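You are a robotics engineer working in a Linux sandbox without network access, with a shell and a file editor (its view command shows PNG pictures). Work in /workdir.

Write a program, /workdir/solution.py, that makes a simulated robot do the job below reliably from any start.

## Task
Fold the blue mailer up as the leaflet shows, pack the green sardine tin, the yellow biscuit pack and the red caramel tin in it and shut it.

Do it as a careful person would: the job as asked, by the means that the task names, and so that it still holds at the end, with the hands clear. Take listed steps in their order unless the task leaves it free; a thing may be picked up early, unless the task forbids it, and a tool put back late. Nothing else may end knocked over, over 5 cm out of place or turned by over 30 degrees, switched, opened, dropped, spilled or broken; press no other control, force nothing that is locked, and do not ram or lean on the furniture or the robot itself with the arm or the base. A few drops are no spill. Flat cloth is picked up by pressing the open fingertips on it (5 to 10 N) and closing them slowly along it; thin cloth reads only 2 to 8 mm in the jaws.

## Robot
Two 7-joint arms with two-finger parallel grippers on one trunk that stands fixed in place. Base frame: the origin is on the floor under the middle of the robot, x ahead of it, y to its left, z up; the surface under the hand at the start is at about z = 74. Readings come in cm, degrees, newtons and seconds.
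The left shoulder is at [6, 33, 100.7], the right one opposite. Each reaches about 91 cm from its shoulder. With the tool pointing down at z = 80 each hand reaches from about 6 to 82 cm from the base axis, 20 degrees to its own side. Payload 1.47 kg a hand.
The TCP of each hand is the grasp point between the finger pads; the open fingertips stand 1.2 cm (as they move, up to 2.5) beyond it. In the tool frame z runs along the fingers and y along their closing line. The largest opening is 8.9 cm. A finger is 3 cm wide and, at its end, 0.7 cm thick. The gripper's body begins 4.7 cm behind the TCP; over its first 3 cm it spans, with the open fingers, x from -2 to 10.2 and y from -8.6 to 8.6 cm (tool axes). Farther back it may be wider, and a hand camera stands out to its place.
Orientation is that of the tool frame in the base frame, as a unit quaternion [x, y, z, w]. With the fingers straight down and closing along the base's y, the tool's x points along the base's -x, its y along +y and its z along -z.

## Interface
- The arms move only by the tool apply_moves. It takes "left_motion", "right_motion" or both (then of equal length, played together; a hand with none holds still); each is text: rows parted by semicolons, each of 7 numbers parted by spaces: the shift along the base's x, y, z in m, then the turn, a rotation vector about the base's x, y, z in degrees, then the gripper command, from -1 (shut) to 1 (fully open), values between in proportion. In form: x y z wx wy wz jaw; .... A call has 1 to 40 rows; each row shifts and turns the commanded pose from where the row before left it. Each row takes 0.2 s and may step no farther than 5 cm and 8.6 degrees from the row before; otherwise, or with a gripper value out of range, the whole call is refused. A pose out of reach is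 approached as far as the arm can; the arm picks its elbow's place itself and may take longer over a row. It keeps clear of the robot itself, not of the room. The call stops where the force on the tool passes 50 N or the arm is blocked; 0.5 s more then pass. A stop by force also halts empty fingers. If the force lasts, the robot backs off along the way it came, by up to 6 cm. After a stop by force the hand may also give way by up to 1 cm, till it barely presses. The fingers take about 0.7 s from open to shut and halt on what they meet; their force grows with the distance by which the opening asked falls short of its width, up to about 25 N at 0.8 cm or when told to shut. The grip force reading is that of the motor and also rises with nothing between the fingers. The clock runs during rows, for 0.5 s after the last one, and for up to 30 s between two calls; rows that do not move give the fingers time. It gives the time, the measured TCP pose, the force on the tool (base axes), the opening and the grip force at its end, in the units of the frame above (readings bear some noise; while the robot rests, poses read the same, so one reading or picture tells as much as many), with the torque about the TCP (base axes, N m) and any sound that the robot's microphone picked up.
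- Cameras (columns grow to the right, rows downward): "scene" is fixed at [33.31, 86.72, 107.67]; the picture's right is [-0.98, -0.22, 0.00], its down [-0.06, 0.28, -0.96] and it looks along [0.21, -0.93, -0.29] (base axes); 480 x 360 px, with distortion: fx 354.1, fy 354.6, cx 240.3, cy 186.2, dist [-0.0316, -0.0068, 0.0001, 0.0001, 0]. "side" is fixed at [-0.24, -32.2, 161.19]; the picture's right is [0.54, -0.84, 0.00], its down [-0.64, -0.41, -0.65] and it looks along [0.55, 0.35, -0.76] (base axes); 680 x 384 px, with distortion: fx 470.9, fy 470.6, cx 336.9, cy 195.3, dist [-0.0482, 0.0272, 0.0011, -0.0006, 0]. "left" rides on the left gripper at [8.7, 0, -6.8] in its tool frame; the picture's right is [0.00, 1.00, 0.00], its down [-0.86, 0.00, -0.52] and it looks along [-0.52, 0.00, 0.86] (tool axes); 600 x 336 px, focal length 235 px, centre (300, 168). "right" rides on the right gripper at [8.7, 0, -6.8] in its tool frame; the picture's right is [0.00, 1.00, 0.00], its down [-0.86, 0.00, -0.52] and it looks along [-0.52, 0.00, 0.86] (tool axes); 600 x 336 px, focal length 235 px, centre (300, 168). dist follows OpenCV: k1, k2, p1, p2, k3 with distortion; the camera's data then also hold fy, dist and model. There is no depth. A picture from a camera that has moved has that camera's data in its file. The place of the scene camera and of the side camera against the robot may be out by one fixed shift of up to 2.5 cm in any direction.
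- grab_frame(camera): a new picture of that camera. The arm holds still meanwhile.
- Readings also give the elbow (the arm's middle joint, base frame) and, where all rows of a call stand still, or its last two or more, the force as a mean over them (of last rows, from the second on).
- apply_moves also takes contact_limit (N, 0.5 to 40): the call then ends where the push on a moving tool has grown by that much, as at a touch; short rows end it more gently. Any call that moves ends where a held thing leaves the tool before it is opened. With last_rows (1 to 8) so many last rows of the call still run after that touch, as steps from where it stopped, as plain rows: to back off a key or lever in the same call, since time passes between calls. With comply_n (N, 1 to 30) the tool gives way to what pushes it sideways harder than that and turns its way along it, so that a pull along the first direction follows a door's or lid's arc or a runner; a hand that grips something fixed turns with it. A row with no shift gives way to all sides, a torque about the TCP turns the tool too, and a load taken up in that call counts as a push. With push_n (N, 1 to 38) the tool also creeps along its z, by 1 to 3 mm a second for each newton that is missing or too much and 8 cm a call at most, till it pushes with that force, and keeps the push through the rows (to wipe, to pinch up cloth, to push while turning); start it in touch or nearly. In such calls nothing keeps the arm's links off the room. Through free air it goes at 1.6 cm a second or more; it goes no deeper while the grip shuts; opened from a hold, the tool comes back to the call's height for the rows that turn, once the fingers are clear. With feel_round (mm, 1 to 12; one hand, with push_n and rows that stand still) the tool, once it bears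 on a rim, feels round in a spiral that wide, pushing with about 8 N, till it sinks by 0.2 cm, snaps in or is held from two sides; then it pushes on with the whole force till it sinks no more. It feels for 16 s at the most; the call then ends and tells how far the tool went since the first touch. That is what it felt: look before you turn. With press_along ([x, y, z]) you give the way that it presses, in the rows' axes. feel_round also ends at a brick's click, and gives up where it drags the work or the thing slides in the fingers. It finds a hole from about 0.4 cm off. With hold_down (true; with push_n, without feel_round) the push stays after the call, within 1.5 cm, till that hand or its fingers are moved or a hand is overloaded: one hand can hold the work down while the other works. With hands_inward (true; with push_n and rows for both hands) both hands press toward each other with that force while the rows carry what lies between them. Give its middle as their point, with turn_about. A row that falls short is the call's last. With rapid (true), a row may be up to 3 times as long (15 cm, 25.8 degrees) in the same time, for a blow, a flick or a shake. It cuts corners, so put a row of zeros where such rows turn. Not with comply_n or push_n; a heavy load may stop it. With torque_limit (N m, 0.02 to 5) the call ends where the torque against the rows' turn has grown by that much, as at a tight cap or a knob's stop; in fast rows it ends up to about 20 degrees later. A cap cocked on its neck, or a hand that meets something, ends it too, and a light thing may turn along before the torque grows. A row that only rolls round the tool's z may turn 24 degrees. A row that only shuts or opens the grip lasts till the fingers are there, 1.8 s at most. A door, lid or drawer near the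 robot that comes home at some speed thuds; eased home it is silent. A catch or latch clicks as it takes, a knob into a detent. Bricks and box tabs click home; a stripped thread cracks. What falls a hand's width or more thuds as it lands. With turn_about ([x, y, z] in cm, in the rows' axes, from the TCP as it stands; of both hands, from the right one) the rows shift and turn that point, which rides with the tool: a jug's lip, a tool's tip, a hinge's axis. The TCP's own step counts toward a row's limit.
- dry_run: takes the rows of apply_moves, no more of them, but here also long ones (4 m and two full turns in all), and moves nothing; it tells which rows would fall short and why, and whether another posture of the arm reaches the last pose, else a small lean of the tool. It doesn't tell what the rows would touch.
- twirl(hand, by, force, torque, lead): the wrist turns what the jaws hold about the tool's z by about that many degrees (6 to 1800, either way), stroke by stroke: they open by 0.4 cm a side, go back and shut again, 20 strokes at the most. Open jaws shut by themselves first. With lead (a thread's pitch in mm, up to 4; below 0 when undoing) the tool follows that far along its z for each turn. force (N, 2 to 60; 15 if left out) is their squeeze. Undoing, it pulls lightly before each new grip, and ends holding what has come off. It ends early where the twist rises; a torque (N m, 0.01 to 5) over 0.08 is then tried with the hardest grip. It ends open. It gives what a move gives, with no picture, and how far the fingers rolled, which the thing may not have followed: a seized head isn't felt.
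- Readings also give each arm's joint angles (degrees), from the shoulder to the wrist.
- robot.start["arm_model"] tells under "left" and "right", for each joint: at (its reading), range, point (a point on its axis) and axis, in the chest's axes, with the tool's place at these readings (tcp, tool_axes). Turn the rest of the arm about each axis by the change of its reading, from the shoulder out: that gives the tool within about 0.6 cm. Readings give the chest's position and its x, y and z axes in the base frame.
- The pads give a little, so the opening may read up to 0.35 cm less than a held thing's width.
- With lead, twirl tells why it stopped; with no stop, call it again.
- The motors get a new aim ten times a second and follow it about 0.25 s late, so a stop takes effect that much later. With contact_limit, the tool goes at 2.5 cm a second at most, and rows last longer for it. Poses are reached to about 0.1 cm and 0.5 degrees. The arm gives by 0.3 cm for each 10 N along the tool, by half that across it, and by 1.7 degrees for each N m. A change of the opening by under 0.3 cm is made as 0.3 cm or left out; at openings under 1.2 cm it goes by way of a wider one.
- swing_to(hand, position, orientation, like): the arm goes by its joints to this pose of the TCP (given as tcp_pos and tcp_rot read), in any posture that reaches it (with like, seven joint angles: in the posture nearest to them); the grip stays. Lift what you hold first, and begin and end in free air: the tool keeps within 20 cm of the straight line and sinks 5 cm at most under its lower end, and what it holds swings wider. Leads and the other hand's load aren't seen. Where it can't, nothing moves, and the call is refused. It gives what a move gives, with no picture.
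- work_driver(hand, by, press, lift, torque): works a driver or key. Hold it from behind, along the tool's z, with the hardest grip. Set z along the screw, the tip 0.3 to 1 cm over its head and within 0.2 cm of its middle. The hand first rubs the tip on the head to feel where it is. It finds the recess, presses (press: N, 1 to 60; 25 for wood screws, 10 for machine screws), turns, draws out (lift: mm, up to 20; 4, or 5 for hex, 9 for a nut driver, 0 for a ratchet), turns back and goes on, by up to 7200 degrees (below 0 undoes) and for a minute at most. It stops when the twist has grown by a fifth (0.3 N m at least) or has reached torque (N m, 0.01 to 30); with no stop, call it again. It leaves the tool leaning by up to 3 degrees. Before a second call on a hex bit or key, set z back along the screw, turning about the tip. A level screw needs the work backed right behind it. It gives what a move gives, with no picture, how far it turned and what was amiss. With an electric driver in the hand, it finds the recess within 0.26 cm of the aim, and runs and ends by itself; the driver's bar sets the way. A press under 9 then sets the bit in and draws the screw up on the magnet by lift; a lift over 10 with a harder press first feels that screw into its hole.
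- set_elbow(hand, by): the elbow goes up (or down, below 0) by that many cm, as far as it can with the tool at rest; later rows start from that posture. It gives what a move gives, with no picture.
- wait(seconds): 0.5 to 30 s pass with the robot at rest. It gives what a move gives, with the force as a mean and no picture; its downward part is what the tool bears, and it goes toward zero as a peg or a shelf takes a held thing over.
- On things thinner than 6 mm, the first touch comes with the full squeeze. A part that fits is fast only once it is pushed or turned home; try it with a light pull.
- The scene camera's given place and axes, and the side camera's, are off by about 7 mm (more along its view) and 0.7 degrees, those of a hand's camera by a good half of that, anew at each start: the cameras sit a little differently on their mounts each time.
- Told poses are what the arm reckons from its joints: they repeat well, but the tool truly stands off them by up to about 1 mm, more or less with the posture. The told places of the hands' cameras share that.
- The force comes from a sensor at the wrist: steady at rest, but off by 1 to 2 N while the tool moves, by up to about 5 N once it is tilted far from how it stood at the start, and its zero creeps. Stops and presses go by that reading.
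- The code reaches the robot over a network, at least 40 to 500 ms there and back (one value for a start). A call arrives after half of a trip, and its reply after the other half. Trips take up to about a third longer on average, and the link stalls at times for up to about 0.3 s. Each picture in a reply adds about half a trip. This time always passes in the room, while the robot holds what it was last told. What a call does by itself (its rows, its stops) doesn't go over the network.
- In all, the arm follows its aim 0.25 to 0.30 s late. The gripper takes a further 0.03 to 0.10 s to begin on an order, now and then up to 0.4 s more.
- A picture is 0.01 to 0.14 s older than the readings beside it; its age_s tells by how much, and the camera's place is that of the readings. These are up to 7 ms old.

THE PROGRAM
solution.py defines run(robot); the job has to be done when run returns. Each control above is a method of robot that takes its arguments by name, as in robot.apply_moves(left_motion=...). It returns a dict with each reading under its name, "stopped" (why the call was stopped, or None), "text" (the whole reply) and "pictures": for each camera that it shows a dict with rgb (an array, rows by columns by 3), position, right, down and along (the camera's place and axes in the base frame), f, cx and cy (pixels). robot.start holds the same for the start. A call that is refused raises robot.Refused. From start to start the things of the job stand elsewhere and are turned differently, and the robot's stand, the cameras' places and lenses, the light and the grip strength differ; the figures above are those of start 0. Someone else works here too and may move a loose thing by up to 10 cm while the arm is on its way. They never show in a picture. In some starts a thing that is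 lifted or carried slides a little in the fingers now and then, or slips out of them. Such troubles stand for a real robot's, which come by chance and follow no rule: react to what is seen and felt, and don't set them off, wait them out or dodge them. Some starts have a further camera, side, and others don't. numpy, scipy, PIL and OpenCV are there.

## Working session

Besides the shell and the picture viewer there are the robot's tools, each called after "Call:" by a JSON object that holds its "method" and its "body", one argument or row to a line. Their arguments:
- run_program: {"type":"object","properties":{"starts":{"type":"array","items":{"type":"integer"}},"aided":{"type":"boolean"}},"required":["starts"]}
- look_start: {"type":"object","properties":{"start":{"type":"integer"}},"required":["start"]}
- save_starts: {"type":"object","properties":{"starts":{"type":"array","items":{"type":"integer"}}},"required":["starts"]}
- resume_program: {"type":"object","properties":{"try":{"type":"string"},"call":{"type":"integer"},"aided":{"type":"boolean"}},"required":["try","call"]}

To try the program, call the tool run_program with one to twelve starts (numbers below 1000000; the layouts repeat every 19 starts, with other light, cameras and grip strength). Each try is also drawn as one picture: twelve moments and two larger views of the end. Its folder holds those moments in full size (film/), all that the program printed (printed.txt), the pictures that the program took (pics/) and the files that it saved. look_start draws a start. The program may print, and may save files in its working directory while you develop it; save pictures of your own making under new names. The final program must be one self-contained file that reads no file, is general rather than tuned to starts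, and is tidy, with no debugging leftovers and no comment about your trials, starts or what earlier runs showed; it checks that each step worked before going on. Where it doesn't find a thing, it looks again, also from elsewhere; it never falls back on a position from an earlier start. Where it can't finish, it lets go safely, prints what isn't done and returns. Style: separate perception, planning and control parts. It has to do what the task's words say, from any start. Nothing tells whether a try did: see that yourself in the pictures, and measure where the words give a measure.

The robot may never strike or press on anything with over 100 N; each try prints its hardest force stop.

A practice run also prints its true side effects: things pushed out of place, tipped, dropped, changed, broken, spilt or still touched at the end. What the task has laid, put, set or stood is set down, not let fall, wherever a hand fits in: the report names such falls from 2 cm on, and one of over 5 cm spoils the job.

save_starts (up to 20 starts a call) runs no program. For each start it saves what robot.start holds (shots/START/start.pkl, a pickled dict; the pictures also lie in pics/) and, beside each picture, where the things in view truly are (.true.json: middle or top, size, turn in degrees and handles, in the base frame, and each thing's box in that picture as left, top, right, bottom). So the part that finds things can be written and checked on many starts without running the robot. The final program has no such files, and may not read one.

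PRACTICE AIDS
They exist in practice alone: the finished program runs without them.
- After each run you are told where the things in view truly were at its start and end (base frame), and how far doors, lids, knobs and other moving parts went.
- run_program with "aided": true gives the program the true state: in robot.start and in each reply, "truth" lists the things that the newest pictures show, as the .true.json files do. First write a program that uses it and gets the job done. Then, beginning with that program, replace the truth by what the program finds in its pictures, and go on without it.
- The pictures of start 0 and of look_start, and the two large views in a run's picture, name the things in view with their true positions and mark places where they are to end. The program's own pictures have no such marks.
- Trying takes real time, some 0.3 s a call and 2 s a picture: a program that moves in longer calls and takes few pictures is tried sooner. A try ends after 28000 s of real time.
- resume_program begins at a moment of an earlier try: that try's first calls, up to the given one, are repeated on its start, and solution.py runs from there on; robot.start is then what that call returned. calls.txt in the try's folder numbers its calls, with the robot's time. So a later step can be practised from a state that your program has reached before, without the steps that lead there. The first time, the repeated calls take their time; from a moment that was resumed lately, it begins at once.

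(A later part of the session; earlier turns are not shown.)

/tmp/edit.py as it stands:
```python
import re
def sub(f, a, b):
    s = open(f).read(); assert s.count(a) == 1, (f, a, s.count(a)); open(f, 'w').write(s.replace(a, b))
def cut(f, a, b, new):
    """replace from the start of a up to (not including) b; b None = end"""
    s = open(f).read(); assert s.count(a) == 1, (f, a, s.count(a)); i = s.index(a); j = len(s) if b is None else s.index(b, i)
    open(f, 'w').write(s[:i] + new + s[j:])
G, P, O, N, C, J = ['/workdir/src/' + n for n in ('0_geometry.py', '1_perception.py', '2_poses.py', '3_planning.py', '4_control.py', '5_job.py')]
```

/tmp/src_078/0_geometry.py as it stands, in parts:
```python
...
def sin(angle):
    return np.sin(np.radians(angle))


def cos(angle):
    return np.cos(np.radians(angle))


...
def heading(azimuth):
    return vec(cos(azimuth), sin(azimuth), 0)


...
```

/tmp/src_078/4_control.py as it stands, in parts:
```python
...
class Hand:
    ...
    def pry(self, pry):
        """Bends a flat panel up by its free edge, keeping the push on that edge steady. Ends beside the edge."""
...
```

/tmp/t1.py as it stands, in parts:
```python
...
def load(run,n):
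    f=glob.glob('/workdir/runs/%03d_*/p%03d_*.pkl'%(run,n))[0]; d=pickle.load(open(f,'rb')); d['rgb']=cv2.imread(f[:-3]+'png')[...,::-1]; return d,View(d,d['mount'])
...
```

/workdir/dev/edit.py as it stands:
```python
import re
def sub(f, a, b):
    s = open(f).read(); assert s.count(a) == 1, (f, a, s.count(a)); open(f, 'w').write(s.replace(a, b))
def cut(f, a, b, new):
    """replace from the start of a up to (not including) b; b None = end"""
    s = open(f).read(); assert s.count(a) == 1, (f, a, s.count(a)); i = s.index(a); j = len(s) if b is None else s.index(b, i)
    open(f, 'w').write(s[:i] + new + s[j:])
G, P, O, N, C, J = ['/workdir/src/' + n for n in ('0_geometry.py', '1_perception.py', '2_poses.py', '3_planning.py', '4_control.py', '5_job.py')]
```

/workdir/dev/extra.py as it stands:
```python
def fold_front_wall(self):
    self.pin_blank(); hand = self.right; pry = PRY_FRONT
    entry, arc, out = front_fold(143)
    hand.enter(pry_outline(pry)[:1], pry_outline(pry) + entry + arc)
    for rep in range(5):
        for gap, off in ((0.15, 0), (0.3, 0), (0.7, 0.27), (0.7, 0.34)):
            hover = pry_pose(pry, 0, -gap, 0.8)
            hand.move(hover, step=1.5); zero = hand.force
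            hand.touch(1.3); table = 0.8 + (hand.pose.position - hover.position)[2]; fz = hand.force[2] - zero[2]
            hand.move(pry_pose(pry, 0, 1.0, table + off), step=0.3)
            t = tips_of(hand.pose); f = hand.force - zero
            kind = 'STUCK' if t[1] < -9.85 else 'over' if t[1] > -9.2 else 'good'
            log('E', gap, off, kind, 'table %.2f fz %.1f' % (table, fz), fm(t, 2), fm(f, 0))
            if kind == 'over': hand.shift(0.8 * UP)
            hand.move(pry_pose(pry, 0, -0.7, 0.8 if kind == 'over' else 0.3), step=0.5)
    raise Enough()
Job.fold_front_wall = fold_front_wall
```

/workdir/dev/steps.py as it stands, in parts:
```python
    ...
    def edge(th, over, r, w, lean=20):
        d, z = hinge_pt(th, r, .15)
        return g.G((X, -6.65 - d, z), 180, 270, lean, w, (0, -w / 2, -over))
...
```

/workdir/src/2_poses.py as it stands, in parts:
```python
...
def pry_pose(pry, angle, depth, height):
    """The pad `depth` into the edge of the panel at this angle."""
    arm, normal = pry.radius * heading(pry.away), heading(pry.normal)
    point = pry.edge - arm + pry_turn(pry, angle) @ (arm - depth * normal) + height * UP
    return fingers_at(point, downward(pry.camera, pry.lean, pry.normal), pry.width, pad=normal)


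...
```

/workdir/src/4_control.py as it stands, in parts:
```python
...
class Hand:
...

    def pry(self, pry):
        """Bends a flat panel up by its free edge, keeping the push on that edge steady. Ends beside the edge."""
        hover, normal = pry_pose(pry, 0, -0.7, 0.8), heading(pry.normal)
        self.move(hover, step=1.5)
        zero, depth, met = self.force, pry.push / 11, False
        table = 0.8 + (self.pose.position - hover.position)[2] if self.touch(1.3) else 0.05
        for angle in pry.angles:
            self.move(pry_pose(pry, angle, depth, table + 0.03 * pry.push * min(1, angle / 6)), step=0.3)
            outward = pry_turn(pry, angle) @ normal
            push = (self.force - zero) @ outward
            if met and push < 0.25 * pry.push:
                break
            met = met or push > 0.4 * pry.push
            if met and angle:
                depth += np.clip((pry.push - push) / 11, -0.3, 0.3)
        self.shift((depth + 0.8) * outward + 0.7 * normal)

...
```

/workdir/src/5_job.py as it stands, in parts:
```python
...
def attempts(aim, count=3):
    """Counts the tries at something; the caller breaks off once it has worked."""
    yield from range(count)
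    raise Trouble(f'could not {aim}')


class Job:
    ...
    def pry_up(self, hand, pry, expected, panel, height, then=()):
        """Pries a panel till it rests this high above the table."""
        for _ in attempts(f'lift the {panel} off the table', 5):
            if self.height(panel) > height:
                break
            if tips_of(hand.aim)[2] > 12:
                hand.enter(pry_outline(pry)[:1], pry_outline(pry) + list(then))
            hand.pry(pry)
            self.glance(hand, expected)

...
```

Call:
{"method": "resume_program", "body": {
  "try": "079_start103",
  "call": 19,
  "aided": true
}}

```text
start 103: the program ran to its end; ended at 244 s after 113 calls; force stops 0; side effects: gift mailer is still touched; picture: runs/087_start103/film.png
truly, at the start (base frame, cm): blue mailer middle [48.8, 22.8, 74.1], turned -125.0 degrees; green sardine tin middle [59.4, -20.6, 76.0], turned 138.0 degrees; blue mailer inside top [49.1, 22.6, 74.3], turned -125.0 degrees; yellow biscuit pack middle [53.0, -27.6, 76.0], turned 138.0 degrees; red caramel tin middle [46.8, -34.5, 76.0], turned 138.0 degrees; blue mailer front wall middle [40.3, 28.8, 74.1], turned to 0.0 degrees (shut 90.0, open 0.0); blue mailer right outer wall middle [40.4, 10.8, 74.1], turned to -0.0 degrees (shut 90.0, open 0.0); blue mailer right front ear middle [32.6, 17.6, 74.1], turned to -0.0 degrees (shut 90.0, open 0.0); blue mailer back wall middle [57.3, 16.8, 74.1], turned to -0.0 degrees (shut 90.0, open 0.0); goods board middle [52.7, -28.0, 74.5], turned 138.0 degrees; blue mailer right wall top middle [38.0, 7.5, 74.1], turned to 0.0 degrees (shut 90.0, open 0.0); blue mailer right back ear middle [49.4, 5.8, 74.1], turned to 0.0 degrees (shut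 90.0, open 0.0); blue mailer left outer wall middle [57.2, 34.7, 74.1], turned to 0.0 degrees (shut 90.0, open 0.0); blue mailer left front ear middle [48.1, 39.8, 74.1], turned to -0.0 degrees (shut 90.0, open 0.0); blue mailer right inner wall middle [35.7, 4.2, 74.1], turned to 0.0 degrees (shut 90.0, open 0.0); blue mailer left back ear middle [65.0, 28.0, 74.1], turned to 0.0 degrees (shut 90.0, open 0.0)
truly, at the end (base frame, cm): blue mailer middle [44.6, 28.4, 74.1], turned -76.0 degrees; green sardine tin middle [59.4, -20.6, 76.0], turned 138.0 degrees; blue mailer inside top [45.0, 28.5, 74.3], turned -76.0 degrees; yellow biscuit pack middle [53.0, -27.6, 76.0], turned 138.0 degrees; red caramel tin middle [46.8, -34.5, 76.0], turned 138.0 degrees; blue mailer front wall middle [34.5, 25.9, 74.1], turned to -0.0 degrees (shut 90.0, open 0.0); blue mailer right front ear middle [37.8, 12.8, 74.2], turned to 0.0 degrees (shut 90.0, open 0.0); blue mailer back wall middle [54.7, 30.8, 74.2], turned to 0.0 degrees (shut 90.0, open 0.0); blue mailer left outer wall middle [41.2, 42.6, 74.2], turned to 0.0 degrees (shut 90.0, open 0.0); blue mailer right outer wall middle [48.1, 14.2, 74.2], turned to 0.0 degrees (shut 90.0, open 0.0); blue mailer left back ear middle [51.4, 43.9, 74.2], turned to 0.1 degrees (shut 90.0, open 0.0); blue mailer right wall top middle [49.0, 10.2, 74.2], turned to -0.0 degrees (shut 90.0, open 0.0); blue mailer right back ear middle [57.8, 17.7, 74.2], turned to 0.0 degrees (shut 90.0, open 0.0); blue mailer left wall top middle [40.2, 46.5, 74.2], turned to 0.4 degrees (shut 90.0, open 0.0); blue mailer left front ear middle [31.4, 39.1, 74.2], turned to 0.0 degrees (shut 90.0, open 0.0); blue mailer lid middle [64.7, 33.3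, 74.2], turned to -0.0 degrees (shut 90.0, open 0.0)
truly, parts that move: blue mailer front wall turns from 90 (shut) to 0 (open) degrees: 0 at the start, 0 to 1.3 on the way, -0 at the end; blue mailer right outer wall turns from 90 (shut) to 0 (open) degrees: -0 at the start, -0 to -0 on the way, 0 at the end; blue mailer right front ear turns from 90 (shut) to 0 (open) degrees: -0 at the start, -0 to -0 on the way, 0 at the end; blue mailer back wall turns from 90 (shut) to 0 (open) degrees: -0 at the start, -0 to -0 on the way, 0 at the end; blue mailer right wall top turns from 90 (shut) to 0 (open) degrees: 0 at the start, 0 to 0 on the way, -0 at the end; blue mailer right back ear turns from 90 (shut) to 0 (open) degrees: 0 at the start, 0 to 0 on the way, 0 at the end; blue mailer left outer wall turns from 90 (shut) to 0 (open) degrees: 0 at the start, 0 to 0.1 on the way, 0 at the end; blue mailer left front ear turns from 90 (shut) to 0 (open) degrees: -0 at the start, -0 to -0 on the way, 0 at the end
```

```bash
cd /workdir; grep -E "^E|Error|TROUB" runs/087*/log.txt | sort -s -k2,3 | cut -c1-200; python3 -c "
import pickle,glob
for f in sorted(glob.glob('runs/07[79]_*/ck_fold_back_wall.pkl')):
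    c=pickle.load(open(f,'rb')); m=c['mailer']; import numpy as np
    a=np.radians(m['yaw']); print(f[5:17], round(c['site'][0],1), round(m['x']+6.5*np.cos(a)+14.15*np.sin(a),1), round(m['yaw']))
"
```

```text
E 0.15 0 good table 0.05 fz 0.1 (6.39,-9.66,.20) (6,-14,6)
E 0.15 0 good table 0.01 fz 0.3 (6.47,-9.44,.21) (5,-12,5)
E 0.15 0 good table -0.00 fz 0.0 (6.42,-9.46,.21) (4,-11,4)
E 0.15 0 good table -0.00 fz 0.6 (6.40,-9.44,.25) (5,-11,4)
E 0.15 0 good table 0.05 fz -0.1 (6.47,-9.43,.21) (5,-12,5)
E 0.3 0 good table 0.04 fz 0.5 (6.40,-9.67,.19) (5,-14,5)
E 0.3 0 good table 0.02 fz 0.4 (6.42,-9.45,.22) (3,-12,4)
E 0.3 0 good table 0.01 fz 0.3 (6.44,-9.47,.19) (5,-12,5)
E 0.3 0 good table 0.04 fz 0.1 (6.44,-9.44,.22) (3,-12,4)
E 0.3 0 good table 0.04 fz 0.0 (6.53,-9.46,.21) (5,-11,4)
E 0.7 0.27 good table -0.15 fz 0.4 (6.44,-9.66,.19) (3,-14,4)
E 0.7 0.27 over table -0.16 fz 0.5 (6.56,-8.63,.53) (1,0,2)
E 0.7 0.27 STUCK table -0.18 fz 1.2 (6.47,-10.17,.05) (8,-23,6)
E 0.7 0.27 STUCK table -0.19 fz 0.8 (6.49,-10.17,.06) (9,-25,7)
E 0.7 0.27 STUCK table -0.17 fz 0.0 (6.48,-10.15,.04) (9,-24,6)
E 0.7 0.34 good table -0.18 fz 0.7 (6.32,-9.45,.20) (-0,-10,0)
E 0.7 0.34 STUCK table -0.18 fz 0.6 (6.55,-10.17,.04) (10,-24,7)
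E 0.7 0.34 over table -0.15 fz 0.5 (6.41,-8.58,.52) (0,-1,3)
E 0.7 0.34 good table -0.14 fz 0.6 (6.55,-9.45,.22) (4,-11,2)
E 0.7 0.34 over table -0.15 fz 0.6 (6.54,-8.61,.55) (0,-1,2)
077_start39/ 22.0 27.7 -73
077_start40/ 21.8 28.0 -72
077_start41/ 26.8 29.3 -81
077_start42/ 22.0 29.6 -79
077_start43/ 26.8 28.4 -81
077_start44/ 21.8 34.5 -60
077_start45/ 36.8 33.2 -78
077_start46/ 32.2 32.2 -77
077_start47/ 27.0 31.2 -83
077_start48/ 21.8 29.0 -78
079_start103 32.0 31.5 -77
079_start105 21.8 29.1 -78
079_start107 27.0 32.2 -77
```

```bash
cd /workdir; rm dev/extra.py; python3 - <<'EOF'
exec(open('/workdir/dev/edit.py').read())
sub(C, '''    def pry(self, pry):
        """Bends a flat panel up by its free edge, keeping the push on that edge steady. Ends beside the edge."""
        hover, normal = pry_pose(pry, 0, -0.7, 0.8), heading(pry.normal)
''', '''    def pry(self, pry, gap):
        """Feels for the table `gap` off a flat panel's free edge, and bends the panel up by a steady push on that edge."""
        hover, normal = pry_pose(pry, 0, -gap, 0.8), heading(pry.normal)
''')
sub(C, "Feels for the table `gap` off a flat panel's free edge, and bends the panel up by a steady push on that edge.", "Feels for the table `gap` off a flat panel's edge, and bends the panel up by a steady push on that edge.")
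sub(J, '''        """Pries a panel till it rests this high above the table."""
        for _ in attempts(f'lift the {panel} off the table', 5):
''', '''        """Pries a panel till it rests this high. Every other try lands close to it, as the table may end just there."""
        for attempt in attempts(f'lift the {panel} off the table', 7):
''')
sub(J, "hand.pry(pry)\n", "hand.pry(pry, 0.25 if attempt % 2 else 0.7)\n")
EOF
awk 'length>120' src/*; ./B none
```

```text
(no output)
```

Call:
{"method": "run_program", "body": {
  "starts": [49,50,51,52,53,54,55,56,57,58,65,67],
  "aided": true
}}

```text
start 49: the program ran to its end; ended at 991 s after 444 calls; force stops 0; side effects: none; picture: runs/088_start49/film.png
truly, at the start (base frame, cm): blue mailer middle [43.6, 17.8, 74.1], turned -114.0 degrees; green sardine tin middle [39.2, -20.2, 76.0], turned -140.0 degrees; blue mailer inside top [44.0, 17.6, 74.3], turned -114.0 degrees; yellow biscuit pack middle [45.3, -27.5, 76.0], turned -140.0 degrees; red caramel tin middle [51.2, -34.6, 76.0], turned -140.0 degrees; blue mailer back wall middle [53.1, 13.5, 74.1], turned to -0.0 degrees (shut 90.0, open 0.0); blue mailer right outer wall middle [37.6, 4.5, 74.1], turned to 0.0 degrees (shut 90.0, open 0.0); blue mailer right back ear middle [47.4, 1.2, 74.1], turned to 0.0 degrees (shut 90.0, open 0.0); blue mailer right wall top middle [35.9, 0.8, 74.1], turned to 0.0 degrees (shut 90.0, open 0.0); blue mailer front wall middle [34.2, 22.1, 74.1], turned to 0.0 degrees (shut 90.0, open 0.0); goods board middle [45.6, -27.8, 74.5], turned -140.0 degrees; blue mailer right front ear middle [28.7, 9.7, 74.1], turned to -0.0 degrees (shut 90.0, open 0.0); blue mailer lid middle [62.4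, 9.2, 74.1], turned to 0.0 degrees (shut 90.0, open 0.0); blue mailer right inner wall middle [34.2, -2.9, 74.1], turned to 0.0 degrees (shut 90.0, open 0.0); blue mailer right lid wing middle [57.3, -2.2, 74.1], turned to 0.0 degrees (shut 90.0, open 0.0); blue mailer left back ear middle [58.6, 25.8, 74.1], turned to 0.0 degrees (shut 90.0, open 0.0)
truly, at the end (base frame, cm): blue mailer middle [47.1, 19.0, 74.1], turned -96.0 degrees; green sardine tin middle [47.2, 13.6, 75.3], turned -5.0 degrees; blue mailer inside top [47.5, 18.9, 74.3], turned -96.0 degrees; yellow biscuit pack middle [47.4, 24.7, 75.3], turned -5.0 degrees; red caramel tin middle [47.7, 19.1, 75.3], turned -105.0 degrees; goods board middle [45.6, -27.8, 74.5], turned -140.0 degrees; blue mailer right wall top middle [46.1, 8.5, 81.7], turned to 84.4 degrees (shut 90.0, open 0.0); blue mailer left wall top middle [48.1, 29.4, 81.7], turned to 87.1 degrees (shut 90.0, open 0.0); blue mailer left front ear middle [44.5, 29.8, 77.8], turned to 89.6 degrees (shut 90.0, open 0.0); blue mailer right outer wall middle [46.1, 8.2, 77.9], turned to 89.7 degrees (shut 90.0, open 0.0); blue mailer right front ear middle [42.4, 8.8, 77.8], turned to 89.6 degrees (shut 90.0, open 0.0); blue mailer left outer wall middle [48.2, 29.8, 77.9], turned to 89.6 degrees (shut 90.0, open 0.0); blue mailer right inner wall middle [46.1, 8.9, 78.0], turned to 95.0 degrees (shut 90.0, open 0.0); blue mailer right lid wing middle [46.2, 9.4, 78.7], turned to 91.2 degrees (shut 90.0, open 0.0); blue mailer left inner wall middle [48.1, 29.0, 78.0], turned to 92.3 degrees (shut 90.0, open 0.0); blue mailer left lid wing middle [48.0, 28.5, 78.7], turned to 92.4 degrees (shut 90.0, open 0.0)
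truly, parts that move: blue mailer back wall turns from 90 (shut) to 0 (open) degrees: -0 at the start, -0 to 91 on the way, 91 at the end; blue mailer right outer wall turns from 90 (shut) to 0 (open) degrees: 0 at the start, 0 to 90.4 on the way, 89.7 at the end; blue mailer right back ear turns from 90 (shut) to 0 (open) degrees: 0 at the start, -5.3 to 144.8 on the way, 89.6 at the end; blue mailer right wall top turns from 90 (shut) to 0 (open) degrees: 0 at the start, -1.3 to 86.5 on the way, 84.4 at the end; blue mailer front wall turns from 90 (shut) to 0 (open) degrees: 0 at the start, 0 to 135.7 on the way, 89.3 at the end; blue mailer right front ear turns from 90 (shut) to 0 (open) degrees: -0 at the start, -2.4 to 150.7 on the way, 89.6 at the end; blue mailer lid turns from 90 (shut) to 0 (open) degrees: 0 at the start, -8.4 to 89.9 on the way, 89.9 at the end; blue mailer right inner wall turns from 90 (shut) to 0 (open) degrees: 0 at the start, 0 to 136.7 on the way, 95 at the end
The mailer is folded, packed and shut.

start 50: the program ran to its end; ended at 1044 s after 439 calls; force stops 0; side effects: none; picture: runs/088_start50/film.png
truly, at the start (base frame, cm): blue mailer middle [49.9, 24.8, 74.1], turned -59.0 degrees; green sardine tin middle [48.9, -27.6, 76.0], turned -6.0 degrees; blue mailer inside top [50.3, 25.0, 74.3], turned -59.0 degrees; yellow biscuit pack middle [50.0, -18.2, 76.0], turned -6.0 degrees; red caramel tin middle [51.0, -9.0, 76.0], turned -6.0 degrees; blue mailer front wall middle [41.0, 19.5, 74.1], turned to 0.0 degrees (shut 90.0, open 0.0); goods board middle [50.0, -17.7, 74.5], turned -6.0 degrees; blue mailer left outer wall middle [42.4, 37.3, 74.1], turned to 0.0 degrees (shut 90.0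, open 0.0); blue mailer back wall middle [58.8, 30.2, 74.1], turned to -0.0 degrees (shut 90.0, open 0.0); blue mailer left front ear middle [34.1, 31.1, 74.1], turned to -0.0 degrees (shut 90.0, open 0.0); blue mailer left wall top middle [40.3, 40.8, 74.1], turned to 0.0 degrees (shut 90.0, open 0.0); blue mailer left back ear middle [51.7, 41.7, 74.1], turned to 0.0 degrees (shut 90.0, open 0.0); blue mailer right outer wall middle [57.5, 12.3, 74.1], turned to 0.0 degrees (shut 90.0, open 0.0); blue mailer right front ear middle [48.1, 7.9, 74.1], turned to -0.0 degrees (shut 90.0, open 0.0); blue mailer left inner wall middle [38.2, 44.3, 74.1], turned to 0.0 degrees (shut 90.0, open 0.0); blue mailer right back ear middle [65.7, 18.5, 74.1], turned to 0.0 degrees (shut 90.0, open 0.0)
truly, at the end (base frame, cm): blue mailer middle [47.5, 19.4, 74.1], turned -96.0 degrees; green sardine tin middle [47.4, 13.9, 75.3], turned -7.0 degrees; blue mailer inside top [47.9, 19.4, 74.3], turned -96.0 degrees; yellow biscuit pack middle [48.2, 25.3, 75.3], turned -5.0 degrees; red caramel tin middle [47.5, 19.5, 75.3], turned -11.0 degrees; goods board middle [50.0, -17.7, 74.5], turned -6.0 degrees; blue mailer right wall top middle [46.5, 8.9, 81.7], turned to 86.4 degrees (shut 90.0, open 0.0); blue mailer left wall top middle [48.5, 29.9, 81.7], turned to 78.9 degrees (shut 90.0, open 0.0); blue mailer left front ear middle [44.9, 30.2, 77.8], turned to 89.6 degrees (shut 90.0, open 0.0); blue mailer right outer wall middle [46.5, 8.6, 77.9], turned to 89.7 degrees (shut 90.0, open 0.0); blue mailer right front ear middle [42.8, 9.3, 77.8], turned to 89.6 degrees (shut 90.0, open 0.0); blue mailer left outer wall middle [48.5, 30.2, 77.9], turned to 89.7 degrees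 (shut 90.0, open 0.0); blue mailer right inner wall middle [46.5, 9.3, 78.0], turned to 93.0 degrees (shut 90.0, open 0.0); blue mailer right lid wing middle [46.6, 9.9, 78.7], turned to 93.1 degrees (shut 90.0, open 0.0); blue mailer left inner wall middle [48.5, 29.5, 78.1], turned to 100.4 degrees (shut 90.0, open 0.0); blue mailer left lid wing middle [48.4, 29.0, 78.7], turned to 92.0 degrees (shut 90.0, open 0.0)
truly, parts that move: blue mailer front wall turns from 90 (shut) to 0 (open) degrees: 0 at the start, 0 to 137.8 on the way, 89.3 at the end; blue mailer left outer wall turns from 90 (shut) to 0 (open) degrees: 0 at the start, 0 to 90.4 on the way, 89.7 at the end; blue mailer back wall turns from 90 (shut) to 0 (open) degrees: -0 at the start, -0 to 91 on the way, 91 at the end; blue mailer left front ear turns from 90 (shut) to 0 (open) degrees: -0 at the start, -5.8 to 151.8 on the way, 89.6 at the end; blue mailer left wall top turns from 90 (shut) to 0 (open) degrees: 0 at the start, 0 to 80.3 on the way, 78.9 at the end; blue mailer left back ear turns from 90 (shut) to 0 (open) degrees: 0 at the start, -5.4 to 149.1 on the way, 89.6 at the end; blue mailer right outer wall turns from 90 (shut) to 0 (open) degrees: 0 at the start, 0 to 90.4 on the way, 89.7 at the end; blue mailer right front ear turns from 90 (shut) to 0 (open) degrees: -0 at the start, -5.8 to 148.7 on the way, 89.6 at the end
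The mailer is folded, packed and shut.

start 51: the program ran to its end; ended at 922 s after 426 calls; force stops 0; side effects: none; picture: runs/088_start51/film.png
truly, at the start (base frame, cm): blue mailer middle [39.9, 15.7, 74.1], turned -86.0 degrees; green sardine tin middle [55.2, -25.9, 76.0], turned 120.0 degrees; blue mailer inside top [40.3, 15.7, 74.3], turned -86.0 degrees; yellow biscuit pack middle [47.0, -30.7, 76.0], turned 120.0 degrees; red caramel tin middle [38.9, -35.3, 76.0], turned 120.0 degrees; goods board middle [46.5, -30.9, 74.5], turned 120.0 degrees; blue mailer front wall middle [29.5, 14.9, 74.1], turned to 0.0 degrees (shut 90.0, open 0.0); blue mailer right inner wall middle [41.5, -7.0, 74.1], turned to 0.0 degrees (shut 90.0, open 0.0); blue mailer right outer wall middle [40.9, 1.1, 74.1], turned to 0.0 degrees (shut 90.0, open 0.0); blue mailer right front ear middle [30.6, 1.5, 74.1], turned to -0.0 degrees (shut 90.0, open 0.0); blue mailer back wall middle [50.3, 16.4, 74.1], turned to -0.0 degrees (shut 90.0, open 0.0); blue mailer right wall top middle [41.2, -3.0, 74.1], turned to 0.0 degrees (shut 90.0, open 0.0); blue mailer right back ear middle [51.1, 2.9, 74.1], turned to 0.0 degrees (shut 90.0, open 0.0); blue mailer left outer wall middle [38.9, 30.2, 74.1], turned to 0.0 degrees (shut 90.0, open 0.0); blue mailer left front ear middle [28.7, 28.4, 74.1], turned to -0.0 degrees (shut 90.0, open 0.0); blue mailer left back ear middle [49.2, 29.8, 74.1], turned to 0.0 degrees (shut 90.0, open 0.0)
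truly, at the end (base frame, cm): blue mailer middle [47.2, 19.1, 74.1], turned -96.0 degrees; green sardine tin middle [47.0, 13.5, 75.3], turned 170.0 degrees; blue mailer inside top [47.6, 19.1, 74.3], turned -96.0 degrees; yellow biscuit pack middle [47.9, 25.2, 75.3], turned 173.0 degrees; red caramel tin middle [46.9, 19.2, 75.3], turned 154.0 degrees; goods board middle [46.5, -30.9, 74.5], turned 120.0 degrees; blue mailer right wall top middle [46.1, 8.7, 81.7], turned to 79.4 degrees (shut 90.0, open 0.0); blue mailer left wall top middle [48.3, 29.6, 81.7], turned to 78.9 degrees (shut 90.0, open 0.0); blue mailer left front ear middle [44.6, 30.0, 77.8], turned to 89.6 degrees (shut 90.0, open 0.0); blue mailer right outer wall middle [46.1, 8.3, 77.9], turned to 89.7 degrees (shut 90.0, open 0.0); blue mailer right front ear middle [42.5, 9.1, 77.8], turned to 89.6 degrees (shut 90.0, open 0.0); blue mailer left outer wall middle [48.3, 29.9, 77.9], turned to 89.7 degrees (shut 90.0, open 0.0); blue mailer right inner wall middle [46.1, 9.0, 78.1], turned to 99.9 degrees (shut 90.0, open 0.0); blue mailer left inner wall middle [48.2, 29.2, 78.1], turned to 100.4 degrees (shut 90.0, open 0.0); blue mailer right lid wing middle [46.3, 9.6, 78.6], turned to 92.4 degrees (shut 90.0, open 0.0); blue mailer left lid wing middle [48.3, 28.7, 78.6], turned to 92.0 degrees (shut 90.0, open 0.0)
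truly, parts that move: blue mailer front wall turns from 90 (shut) to 0 (open) degrees: 0 at the start, 0 to 136.7 on the way, 89.3 at the end; blue mailer right inner wall turns from 90 (shut) to 0 (open) degrees: 0 at the start, 0 to 137 on the way, 99.9 at the end; blue mailer right outer wall turns from 90 (shut) to 0 (open) degrees: 0 at the start, 0 to 90.4 on the way, 89.7 at the end; blue mailer right front ear turns from 90 (shut) to 0 (open) degrees: -0 at the start, -3.9 to 147.4 on the way, 89.6 at the end; blue mailer back wall turns from 90 (shut) to 0 (open) degrees: -0 at the start, -0 to 91 on the way, 91 at the end; blue mailer right wall top turns from 90 (shut) to 0 (open) degrees: 0 at the start, -1 to 81.1 on the way, 79.4 at the end; blue mailer right back ear turns from 90 (shut) to 0 (open) degrees: 0 at the start, -5.1 to 147.1 on the way, 89.6 at the end; blue mailer left outer wall turns from 90 (shut) to 0 (open) degrees: 0 at the start, 0 to 90.4 on the way, 89.7 at the end
The mailer is folded, packed and shut.

start 52: the program ran to its end; ended at 1065 s after 441 calls; force stops 0; side effects: none; picture: runs/088_start52/film.png
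truly, at the start (base frame, cm): blue mailer middle [42.0, 27.1, 74.1], turned -110.0 degrees; green sardine tin middle [36.1, -16.1, 76.0], turned -101.0 degrees; blue mailer inside top [42.3, 26.9, 74.3], turned -110.0 degrees; yellow biscuit pack middle [45.4, -17.9, 76.0], turned -101.0 degrees; red caramel tin middle [54.6, -19.7, 76.0], turned -101.0 degrees; blue mailer right outer wall middle [36.9, 13.4, 74.1], turned to 0.0 degrees (shut 90.0, open 0.0); goods board middle [45.9, -18.0, 74.5], turned -101.0 degrees; blue mailer right back ear middle [46.9, 10.8, 74.1], turned to 0.0 degrees (shut 90.0, open 0.0); blue mailer back wall middle [51.7, 23.5, 74.1], turned to -0.0 degrees (shut 90.0, open 0.0); blue mailer right wall top middle [35.5, 9.5, 74.1], turned to 0.0 degrees (shut 90.0, open 0.0); blue mailer right front ear middle [27.6, 18.0, 74.1], turned to -0.0 degrees (shut 90.0, open 0.0); blue mailer right inner wall middle [34.1, 5.8, 74.1], turned to 0.0 degrees (shut 90.0, open 0.0); blue mailer front wall middle [32.2, 30.7, 74.1], turned to 0.0 degrees (shut 90.0, open 0.0); blue mailer right lid wing middle [57.0, 8.1, 74.1], turned to 0.0 degrees (shut 90.0, open 0.0); blue mailer lid middle [61.3, 19.9, 74.1], turned to 0.0 degrees (shut 90.0, open 0.0); blue mailer left back ear middle [56.3, 36.2, 74.1], turned to 0.0 degrees (shut 90.0, open 0.0)
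truly, at the end (base frame, cm): blue mailer middle [47.5, 19.1, 74.1], turned -96.0 degrees; green sardine tin middle [47.4, 13.7, 75.3], turned -6.0 degrees; blue mailer inside top [47.9, 19.1, 74.3], turned -96.0 degrees; yellow biscuit pack middle [48.3, 24.4, 75.3], turned 1.0 degrees; red caramel tin middle [48.3, 19.2, 75.3], turned -107.0 degrees; goods board middle [45.9, -18.0, 74.5], turned -101.0 degrees; blue mailer right wall top middle [46.4, 8.6, 81.7], turned to 83.0 degrees (shut 90.0, open 0.0); blue mailer left wall top middle [48.7, 29.5, 81.7], turned to 79.3 degrees (shut 90.0, open 0.0); blue mailer left front ear middle [45.0, 29.9, 77.8], turned to 89.6 degrees (shut 90.0, open 0.0); blue mailer right outer wall middle [46.3, 8.3, 77.9], turned to 89.7 degrees (shut 90.0, open 0.0); blue mailer right front ear middle [42.7, 9.0, 77.8], turned to 89.6 degrees (shut 90.0, open 0.0); blue mailer left outer wall middle [48.7, 29.9, 77.9], turned to 89.7 degrees (shut 90.0, open 0.0); blue mailer right inner wall middle [46.4, 9.0, 78.0], turned to 96.4 degrees (shut 90.0, open 0.0); blue mailer right lid wing middle [46.5, 9.6, 78.7], turned to 92.5 degrees (shut 90.0, open 0.0); blue mailer left inner wall middle [48.6, 29.2, 78.1], turned to 100.1 degrees (shut 90.0, open 0.0); blue mailer left lid wing middle [48.6, 28.6, 78.7], turned to 91.9 degrees (shut 90.0, open 0.0)
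truly, parts that move: blue mailer right outer wall turns from 90 (shut) to 0 (open) degrees: 0 at the start, 0 to 90.4 on the way, 89.7 at the end; blue mailer right back ear turns from 90 (shut) to 0 (open) degrees: 0 at the start, -5 to 146.9 on the way, 89.6 at the end; blue mailer back wall turns from 90 (shut) to 0 (open) degrees: -0 at the start, -0 to 91 on the way, 91 at the end; blue mailer right wall top turns from 90 (shut) to 0 (open) degrees: 0 at the start, -1.3 to 84.8 on the way, 83 at the end; blue mailer right front ear turns from 90 (shut) to 0 (open) degrees: -0 at the start, -3.8 to 148.1 on the way, 89.6 at the end; blue mailer right inner wall turns from 90 (shut) to 0 (open) degrees: 0 at the start, 0 to 135.4 on the way, 96.4 at the end; blue mailer front wall turns from 90 (shut) to 0 (open) degrees: 0 at the start, 0 to 136.6 on the way, 89.3 at the end; blue mailer right lid wing turns from 90 (shut) to 0 (open) degrees: 0 at the start, -17.3 to 163.3 on the way, 92.5 at the end
The mailer is folded, packed and shut.

start 53: the program ran to its end; ended at 1020 s after 464 calls; force stops 0; side effects: none; picture: runs/088_start53/film.png
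truly, at the start (base frame, cm): blue mailer middle [42.5, 24.5, 74.1], turned -64.0 degrees; green sardine tin middle [31.8, -13.4, 76.0], turned -103.0 degrees; blue mailer inside top [42.9, 24.7, 74.3], turned -64.0 degrees; yellow biscuit pack middle [41.1, -15.6, 76.0], turned -103.0 degrees; red caramel tin middle [50.2, -17.7, 76.0], turned -103.0 degrees; goods board middle [41.6, -15.7, 74.5], turned -103.0 degrees; blue mailer right inner wall middle [52.4, 4.1, 74.1], turned to 0.0 degrees (shut 90.0, open 0.0); blue mailer front wall middle [33.2, 20.0, 74.1], turned to 0.0 degrees (shut 90.0, open 0.0); blue mailer right outer wall middle [48.9, 11.4, 74.1], turned to 0.0 degrees (shut 90.0, open 0.0); blue mailer right wall top middle [50.7, 7.7, 74.1], turned to 0.0 degrees (shut 90.0, open 0.0); blue mailer right front ear middle [39.2, 7.9, 74.1], turned to -0.0 degrees (shut 90.0, open 0.0); blue mailer back wall middle [51.9, 29.1, 74.1], turned to -0.0 degrees (shut 90.0, open 0.0); blue mailer right back ear middle [57.6, 16.9, 74.1], turned to 0.0 degrees (shut 90.0, open 0.0); blue mailer left outer wall middle [36.1, 37.7, 74.1], turned to 0.0 degrees (shut 90.0, open 0.0); blue mailer left front ear middle [27.4, 32.2, 74.1], turned to -0.0 degrees (shut 90.0, open 0.0); blue mailer left back ear middle [45.8, 41.2, 74.1], turned to 0.0 degrees (shut 90.0, open 0.0)
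truly, at the end (base frame, cm): blue mailer middle [47.4, 19.1, 74.1], turned -96.0 degrees; green sardine tin middle [47.0, 13.8, 75.3], turned -6.0 degrees; blue mailer inside top [47.8, 19.1, 74.3], turned -96.0 degrees; yellow biscuit pack middle [47.9, 24.7, 75.3], turned -4.0 degrees; red caramel tin middle [47.3, 19.4, 75.3], turned -107.0 degrees; goods board middle [41.6, -15.7, 74.5], turned -103.0 degrees; blue mailer right wall top middle [46.3, 8.7, 81.7], turned to 85.8 degrees (shut 90.0, open 0.0); blue mailer left wall top middle [48.5, 29.6, 81.7], turned to 79.2 degrees (shut 90.0, open 0.0); blue mailer right outer wall middle [46.2, 8.3, 77.9], turned to 89.7 degrees (shut 90.0, open 0.0); blue mailer left front ear middle [44.8, 30.0, 77.8], turned to 89.6 degrees (shut 90.0, open 0.0); blue mailer right inner wall middle [46.3, 9.1, 78.0], turned to 93.6 degrees (shut 90.0, open 0.0); blue mailer right lid wing middle [46.4, 9.6, 78.7], turned to 91.9 degrees (shut 90.0, open 0.0); blue mailer left outer wall middle [48.5, 29.9, 77.9], turned to 89.7 degrees (shut 90.0, open 0.0); blue mailer left inner wall middle [48.4, 29.2, 78.1], turned to 100.2 degrees (shut 90.0, open 0.0); blue mailer left lid wing middle [48.4, 28.7, 78.7], turned to 92.1 degrees (shut 90.0, open 0.0); blue mailer left back ear middle [52.0, 29.2, 77.7], turned to 89.6 degrees (shut 90.0, open 0.0)
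truly, parts that move: blue mailer right inner wall turns from 90 (shut) to 0 (open) degrees: 0 at the start, 0 to 136.6 on the way, 93.6 at the end; blue mailer front wall turns from 90 (shut) to 0 (open) degrees: 0 at the start, 0 to 137.6 on the way, 89.3 at the end; blue mailer right outer wall turns from 90 (shut) to 0 (open) degrees: 0 at the start, 0 to 90.4 on the way, 89.7 at the end; blue mailer right wall top turns from 90 (shut) to 0 (open) degrees: 0 at the start, -1.3 to 87.4 on the way, 85.8 at the end; blue mailer right front ear turns from 90 (shut) to 0 (open) degrees: -0 at the start, -5.4 to 149.9 on the way, 89.6 at the end; blue mailer back wall turns from 90 (shut) to 0 (open) degrees: -0 at the start, -0 to 91 on the way, 91 at the end; blue mailer right back ear turns from 90 (shut) to 0 (open) degrees: 0 at the start, -5.3 to 149.2 on the way, 89.6 at the end; blue mailer left outer wall turns from 90 (shut) to 0 (open) degrees: 0 at the start, 0 to 90.4 on the way, 89.7 at the end
The mailer is folded, packed and shut.

start 54: the program ran to its end; ended at 1117 s after 471 calls; force stops 0; side effects: none; picture: runs/088_start54/film.png
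truly, at the start (base frame, cm): blue mailer middle [40.2, 12.4, 74.1], turned -122.0 degrees; green sardine tin middle [62.7, -32.9, 76.0], turned 114.0 degrees; blue mailer inside top [40.5, 12.2, 74.3], turned -122.0 degrees; yellow biscuit pack middle [54.1, -36.8, 76.0], turned 114.0 degrees; red caramel tin middle [45.6, -40.7, 76.0], turned 114.0 degrees; blue mailer back wall middle [49.0, 6.9, 74.1], turned to -0.0 degrees (shut 90.0, open 0.0); goods board middle [53.6, -37.0, 74.5], turned 114.0 degrees; blue mailer right back ear middle [41.8, -4.5, 74.1], turned to 0.0 degrees (shut 90.0, open 0.0); blue mailer lid middle [57.7, 1.5, 74.1], turned to 0.0 degrees (shut 90.0, open 0.0); blue mailer right outer wall middle [32.5, 0.0, 74.1], turned to 0.0 degrees (shut 90.0, open 0.0); blue mailer left back ear middle [56.0, 18.5, 74.1], turned to 0.0 degrees (shut 90.0, open 0.0); blue mailer right lid wing middle [51.2, -9.2, 74.1], turned to 0.0 degrees (shut 90.0, open 0.0); blue mailer left outer wall middle [47.8, 24.8, 74.1], turned to 0.0 degrees (shut 90.0, open 0.0); blue mailer front wall middle [31.3, 17.8, 74.1], turned to 0.0 degrees (shut 90.0, open 0.0); blue mailer right wall top middle [30.3, -3.5, 74.1], turned to 0.0 degrees (shut 90.0, open 0.0); blue mailer left lid wing middle [64.4, 12.2, 74.1], turned to 0.0 degrees (shut 90.0, open 0.0)
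truly, at the end (base frame, cm): blue mailer middle [47.3, 19.0, 74.1], turned -96.0 degrees; green sardine tin middle [47.1, 13.7, 75.3], turned 173.0 degrees; blue mailer inside top [47.7, 19.0, 74.3], turned -96.0 degrees; yellow biscuit pack middle [47.9, 24.6, 75.3], turned 178.0 degrees; red caramel tin middle [48.2, 19.2, 75.3], turned 148.0 degrees; goods board middle [53.6, -37.0, 74.5], turned 114.0 degrees; blue mailer right wall top middle [46.2, 8.6, 81.7], turned to 87.2 degrees (shut 90.0, open 0.0); blue mailer left wall top middle [48.5, 29.5, 81.7], turned to 79.0 degrees (shut 90.0, open 0.0); blue mailer left front ear middle [44.8, 29.9, 77.8], turned to 89.6 degrees (shut 90.0, open 0.0); blue mailer right outer wall middle [46.2, 8.3, 77.9], turned to 89.6 degrees (shut 90.0, open 0.0); blue mailer right front ear middle [42.5, 9.0, 77.8], turned to 89.6 degrees (shut 90.0, open 0.0); blue mailer left outer wall middle [48.5, 29.8, 77.9], turned to 89.7 degrees (shut 90.0, open 0.0); blue mailer right inner wall middle [46.2, 9.0, 78.0], turned to 92.3 degrees (shut 90.0, open 0.0); blue mailer right lid wing middle [46.4, 9.5, 78.6], turned to 92.6 degrees (shut 90.0, open 0.0); blue mailer left inner wall middle [48.4, 29.1, 78.1], turned to 100.3 degrees (shut 90.0, open 0.0); blue mailer right back ear middle [49.7, 8.2, 77.7], turned to 89.6 degrees (shut 90.0, open 0.0)
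truly, parts that move: blue mailer back wall turns from 90 (shut) to 0 (open) degrees: -0 at the start, -0 to 91 on the way, 91 at the end; blue mailer right back ear turns from 90 (shut) to 0 (open) degrees: 0 at the start, -5.1 to 147.7 on the way, 89.6 at the end; blue mailer lid turns from 90 (shut) to 0 (open) degrees: 0 at the start, -9.5 to 91 on the way, 91 at the end; blue mailer right outer wall turns from 90 (shut) to 0 (open) degrees: 0 at the start, 0 to 90.4 on the way, 89.6 at the end; blue mailer left back ear turns from 90 (shut) to 0 (open) degrees: 0 at the start, -5.1 to 149.6 on the way, 89.6 at the end; blue mailer right lid wing turns from 90 (shut) to 0 (open) degrees: 0 at the start, -17.1 to 163.7 on the way, 92.6 at the end; blue mailer left outer wall turns from 90 (shut) to 0 (open) degrees: 0 at the start, 0 to 90.4 on the way, 89.7 at the end; blue mailer front wall turns from 90 (shut) to 0 (open) degrees: 0 at the start, 0 to 137.6 on the way, 89.3 at the end
The mailer is folded, packed and shut.

start 55: the program ran to its end; ended at 952 s after 441 calls; force stops 0; side effects: none; picture: runs/088_start55/film.png
truly, at the start (base frame, cm): blue mailer middle [51.9, 26.6, 74.1], turned -112.0 degrees; green sardine tin middle [37.7, -14.5, 76.0], turned -113.0 degrees; blue mailer inside top [52.3, 26.4, 74.3], turned -112.0 degrees; yellow biscuit pack middle [46.4, -18.3, 76.0], turned -113.0 degrees; red caramel tin middle [55.0, -22.0, 76.0], turned -113.0 degrees; blue mailer front wall middle [42.3, 30.5, 74.1], turned to 0.0 degrees (shut 90.0, open 0.0); blue mailer right outer wall middle [46.5, 13.0, 74.1], turned to 0.0 degrees (shut 90.0, open 0.0); blue mailer right front ear middle [37.4, 17.9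, 74.1], turned to -0.0 degrees (shut 90.0, open 0.0); blue mailer back wall middle [61.6, 22.7, 74.1], turned to -0.0 degrees (shut 90.0, open 0.0); blue mailer left front ear middle [47.5, 42.9, 74.1], turned to -0.0 degrees (shut 90.0, open 0.0); blue mailer left outer wall middle [57.4, 40.1, 74.1], turned to 0.0 degrees (shut 90.0, open 0.0); blue mailer right wall top middle [45.0, 9.2, 74.1], turned to 0.0 degrees (shut 90.0, open 0.0); blue mailer right back ear middle [56.4, 10.2, 74.1], turned to 0.0 degrees (shut 90.0, open 0.0); blue mailer left wall top middle [58.9, 43.9, 74.1], turned to 0.0 degrees (shut 90.0, open 0.0); blue mailer left back ear middle [66.5, 35.3, 74.1], turned to 0.0 degrees (shut 90.0, open 0.0); blue mailer right inner wall middle [43.5, 5.5, 74.1], turned to 0.0 degrees (shut 90.0, open 0.0)
truly, at the end (base frame, cm): blue mailer middle [47.0, 19.1, 74.1], turned -96.0 degrees; green sardine tin middle [46.8, 13.7, 75.3], turned -10.0 degrees; blue mailer inside top [47.4, 19.1, 74.3], turned -96.0 degrees; yellow biscuit pack middle [47.7, 24.8, 75.3], turned -9.0 degrees; red caramel tin middle [47.8, 19.3, 75.3], turned -122.0 degrees; goods board middle [46.9, -18.5, 74.5], turned -113.0 degrees; blue mailer right wall top middle [46.0, 8.7, 81.7], turned to 78.8 degrees (shut 90.0, open 0.0); blue mailer left wall top middle [48.1, 29.6, 81.7], turned to 78.9 degrees (shut 90.0, open 0.0); blue mailer left front ear middle [44.4, 30.0, 77.8], turned to 89.6 degrees (shut 90.0, open 0.0); blue mailer right outer wall middle [46.0, 8.3, 77.9], turned to 89.7 degrees (shut 90.0, open 0.0); blue mailer right front ear middle [42.3, 9.0, 77.8], turned to 89.6 degrees (shut 90.0, open 0.0); blue mailer right inner wall middle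 [46.0, 9.1, 78.1], turned to 100.5 degrees (shut 90.0, open 0.0); blue mailer right lid wing middle [46.1, 9.5, 78.8], turned to 91.1 degrees (shut 90.0, open 0.0); blue mailer left outer wall middle [48.1, 29.9, 77.9], turned to 89.7 degrees (shut 90.0, open 0.0); blue mailer left inner wall middle [48.0, 29.2, 78.1], turned to 100.4 degrees (shut 90.0, open 0.0); blue mailer right back ear middle [49.5, 8.3, 77.7], turned to 89.6 degrees (shut 90.0, open 0.0)
truly, parts that move: blue mailer front wall turns from 90 (shut) to 0 (open) degrees: 0 at the start, 0 to 135.4 on the way, 89.3 at the end; blue mailer right outer wall turns from 90 (shut) to 0 (open) degrees: 0 at the start, 0 to 90.4 on the way, 89.7 at the end; blue mailer right front ear turns from 90 (shut) to 0 (open) degrees: -0 at the start, -1.9 to 150.2 on the way, 89.6 at the end; blue mailer back wall turns from 90 (shut) to 0 (open) degrees: -0 at the start, -0 to 91 on the way, 91 at the end; blue mailer left front ear turns from 90 (shut) to 0 (open) degrees: -0 at the start, -1.9 to 150.4 on the way, 89.6 at the end; blue mailer left outer wall turns from 90 (shut) to 0 (open) degrees: 0 at the start, 0 to 90.4 on the way, 89.7 at the end; blue mailer right wall top turns from 90 (shut) to 0 (open) degrees: 0 at the start, -1.1 to 80.4 on the way, 78.8 at the end; blue mailer right back ear turns from 90 (shut) to 0 (open) degrees: 0 at the start, -5.1 to 146.5 on the way, 89.6 at the end
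The mailer is folded, packed and shut.

start 56: the program ran to its end; ended at 984 s after 452 calls; force stops 0; side effects: none; picture: runs/088_start56/film.png
truly, at the start (base frame, cm): blue mailer middle [42.6, 19.9, 74.1], turned -117.0 degrees; green sardine tin middle [41.5, -8.1, 76.0], turned -135.0 degrees; blue mailer inside top [42.9, 19.8, 74.3], turned -117.0 degrees; yellow biscuit pack middle [48.2, -14.8, 76.0], turned -135.0 degrees; red caramel tin middle [54.7, -21.5, 76.0], turned -135.0 degrees; goods board middle [48.5, -15.2, 74.5], turned -135.0 degrees; blue mailer right inner wall middle [32.4, -0.4, 74.1], turned to 0.0 degrees (shut 90.0, open 0.0); blue mailer right back ear middle [45.7, 3.3, 74.1], turned to 0.0 degrees (shut 90.0, open 0.0); blue mailer right lid wing middle [55.5, -0.6, 74.1], turned to 0.0 degrees (shut 90.0, open 0.0); blue mailer right wall top middle [34.2, 3.2, 74.1], turned to 0.0 degrees (shut 90.0, open 0.0); blue mailer back wall middle [51.9, 15.3, 74.1], turned to -0.0 degrees (shut 90.0, open 0.0); blue mailer right outer wall middle [36.0, 6.9, 74.1], turned to 0.0 degrees (shut 90.0, open 0.0); blue mailer front wall middle [33.3, 24.6, 74.1], turned to 0.0 degrees (shut 90.0, open 0.0); blue mailer right front ear middle [27.3, 12.5, 74.1], turned to -0.0 degrees (shut 90.0, open 0.0); blue mailer left outer wall middle [49.1, 33.0, 74.1], turned to 0.0 degrees (shut 90.0, open 0.0); blue mailer left back ear middle [57.8, 27.4, 74.1], turned to 0.0 degrees (shut 90.0, open 0.0)
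truly, at the end (base frame, cm): blue mailer middle [47.5, 19.0, 74.1], turned -96.0 degrees; green sardine tin middle [47.2, 13.8, 75.3], turned 168.0 degrees; blue mailer inside top [47.9, 19.0, 74.3], turned -96.0 degrees; yellow biscuit pack middle [48.4, 25.2, 75.3], turned -7.0 degrees; red caramel tin middle [47.7, 19.4, 75.3], turned -142.0 degrees; goods board middle [48.5, -15.2, 74.5], turned -135.0 degrees; blue mailer right wall top middle [46.5, 8.6, 81.7], turned to 81.7 degrees (shut 90.0, open 0.0); blue mailer left wall top middle [48.6, 29.5, 81.7], turned to 85.5 degrees (shut 90.0, open 0.0); blue mailer left front ear middle [44.9, 29.9, 77.8], turned to 89.6 degrees (shut 90.0, open 0.0); blue mailer right outer wall middle [46.5, 8.2, 77.9], turned to 89.7 degrees (shut 90.0, open 0.0); blue mailer right front ear middle [42.8, 8.9, 77.8], turned to 89.6 degrees (shut 90.0, open 0.0); blue mailer left outer wall middle [48.6, 29.8, 77.9], turned to 89.7 degrees (shut 90.0, open 0.0); blue mailer right inner wall middle [46.5, 8.9, 78.0], turned to 97.7 degrees (shut 90.0, open 0.0); blue mailer right lid wing middle [46.6, 9.5, 78.6], turned to 91.9 degrees (shut 90.0, open 0.0); blue mailer left inner wall middle [48.6, 29.1, 78.0], turned to 94.0 degrees (shut 90.0, open 0.0); blue mailer left lid wing middle [48.6, 28.6, 78.6], turned to 91.1 degrees (shut 90.0, open 0.0)
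truly, parts that move: blue mailer right inner wall turns from 90 (shut) to 0 (open) degrees: 0 at the start, 0 to 136.4 on the way, 97.7 at the end; blue mailer right back ear turns from 90 (shut) to 0 (open) degrees: 0 at the start, -5.2 to 146.2 on the way, 89.6 at the end; blue mailer right lid wing turns from 90 (shut) to 0 (open) degrees: 0 at the start, -16.7 to 163.8 on the way, 91.9 at the end; blue mailer right wall top turns from 90 (shut) to 0 (open) degrees: 0 at the start, -1.2 to 83.4 on the way, 81.7 at the end; blue mailer back wall turns from 90 (shut) to 0 (open) degrees: -0 at the start, -0 to 91 on the way, 91 at the end; blue mailer right outer wall turns from 90 (shut) to 0 (open) degrees: 0 at the start, -0.1 to 90.4 on the way, 89.7 at the end; blue mailer front wall turns from 90 (shut) to 0 (open) degrees: 0 at the start, 0 to 137.3 on the way, 89.3 at the end; blue mailer right front ear turns from 90 (shut) to 0 (open) degrees: -0 at the start, -5 to 148.7 on the way, 89.6 at the end
The mailer is folded, packed and shut.

start 57: the program ran to its end; ended at 991 s after 439 calls; force stops 0; side effects: none; picture: runs/088_start57/film.png
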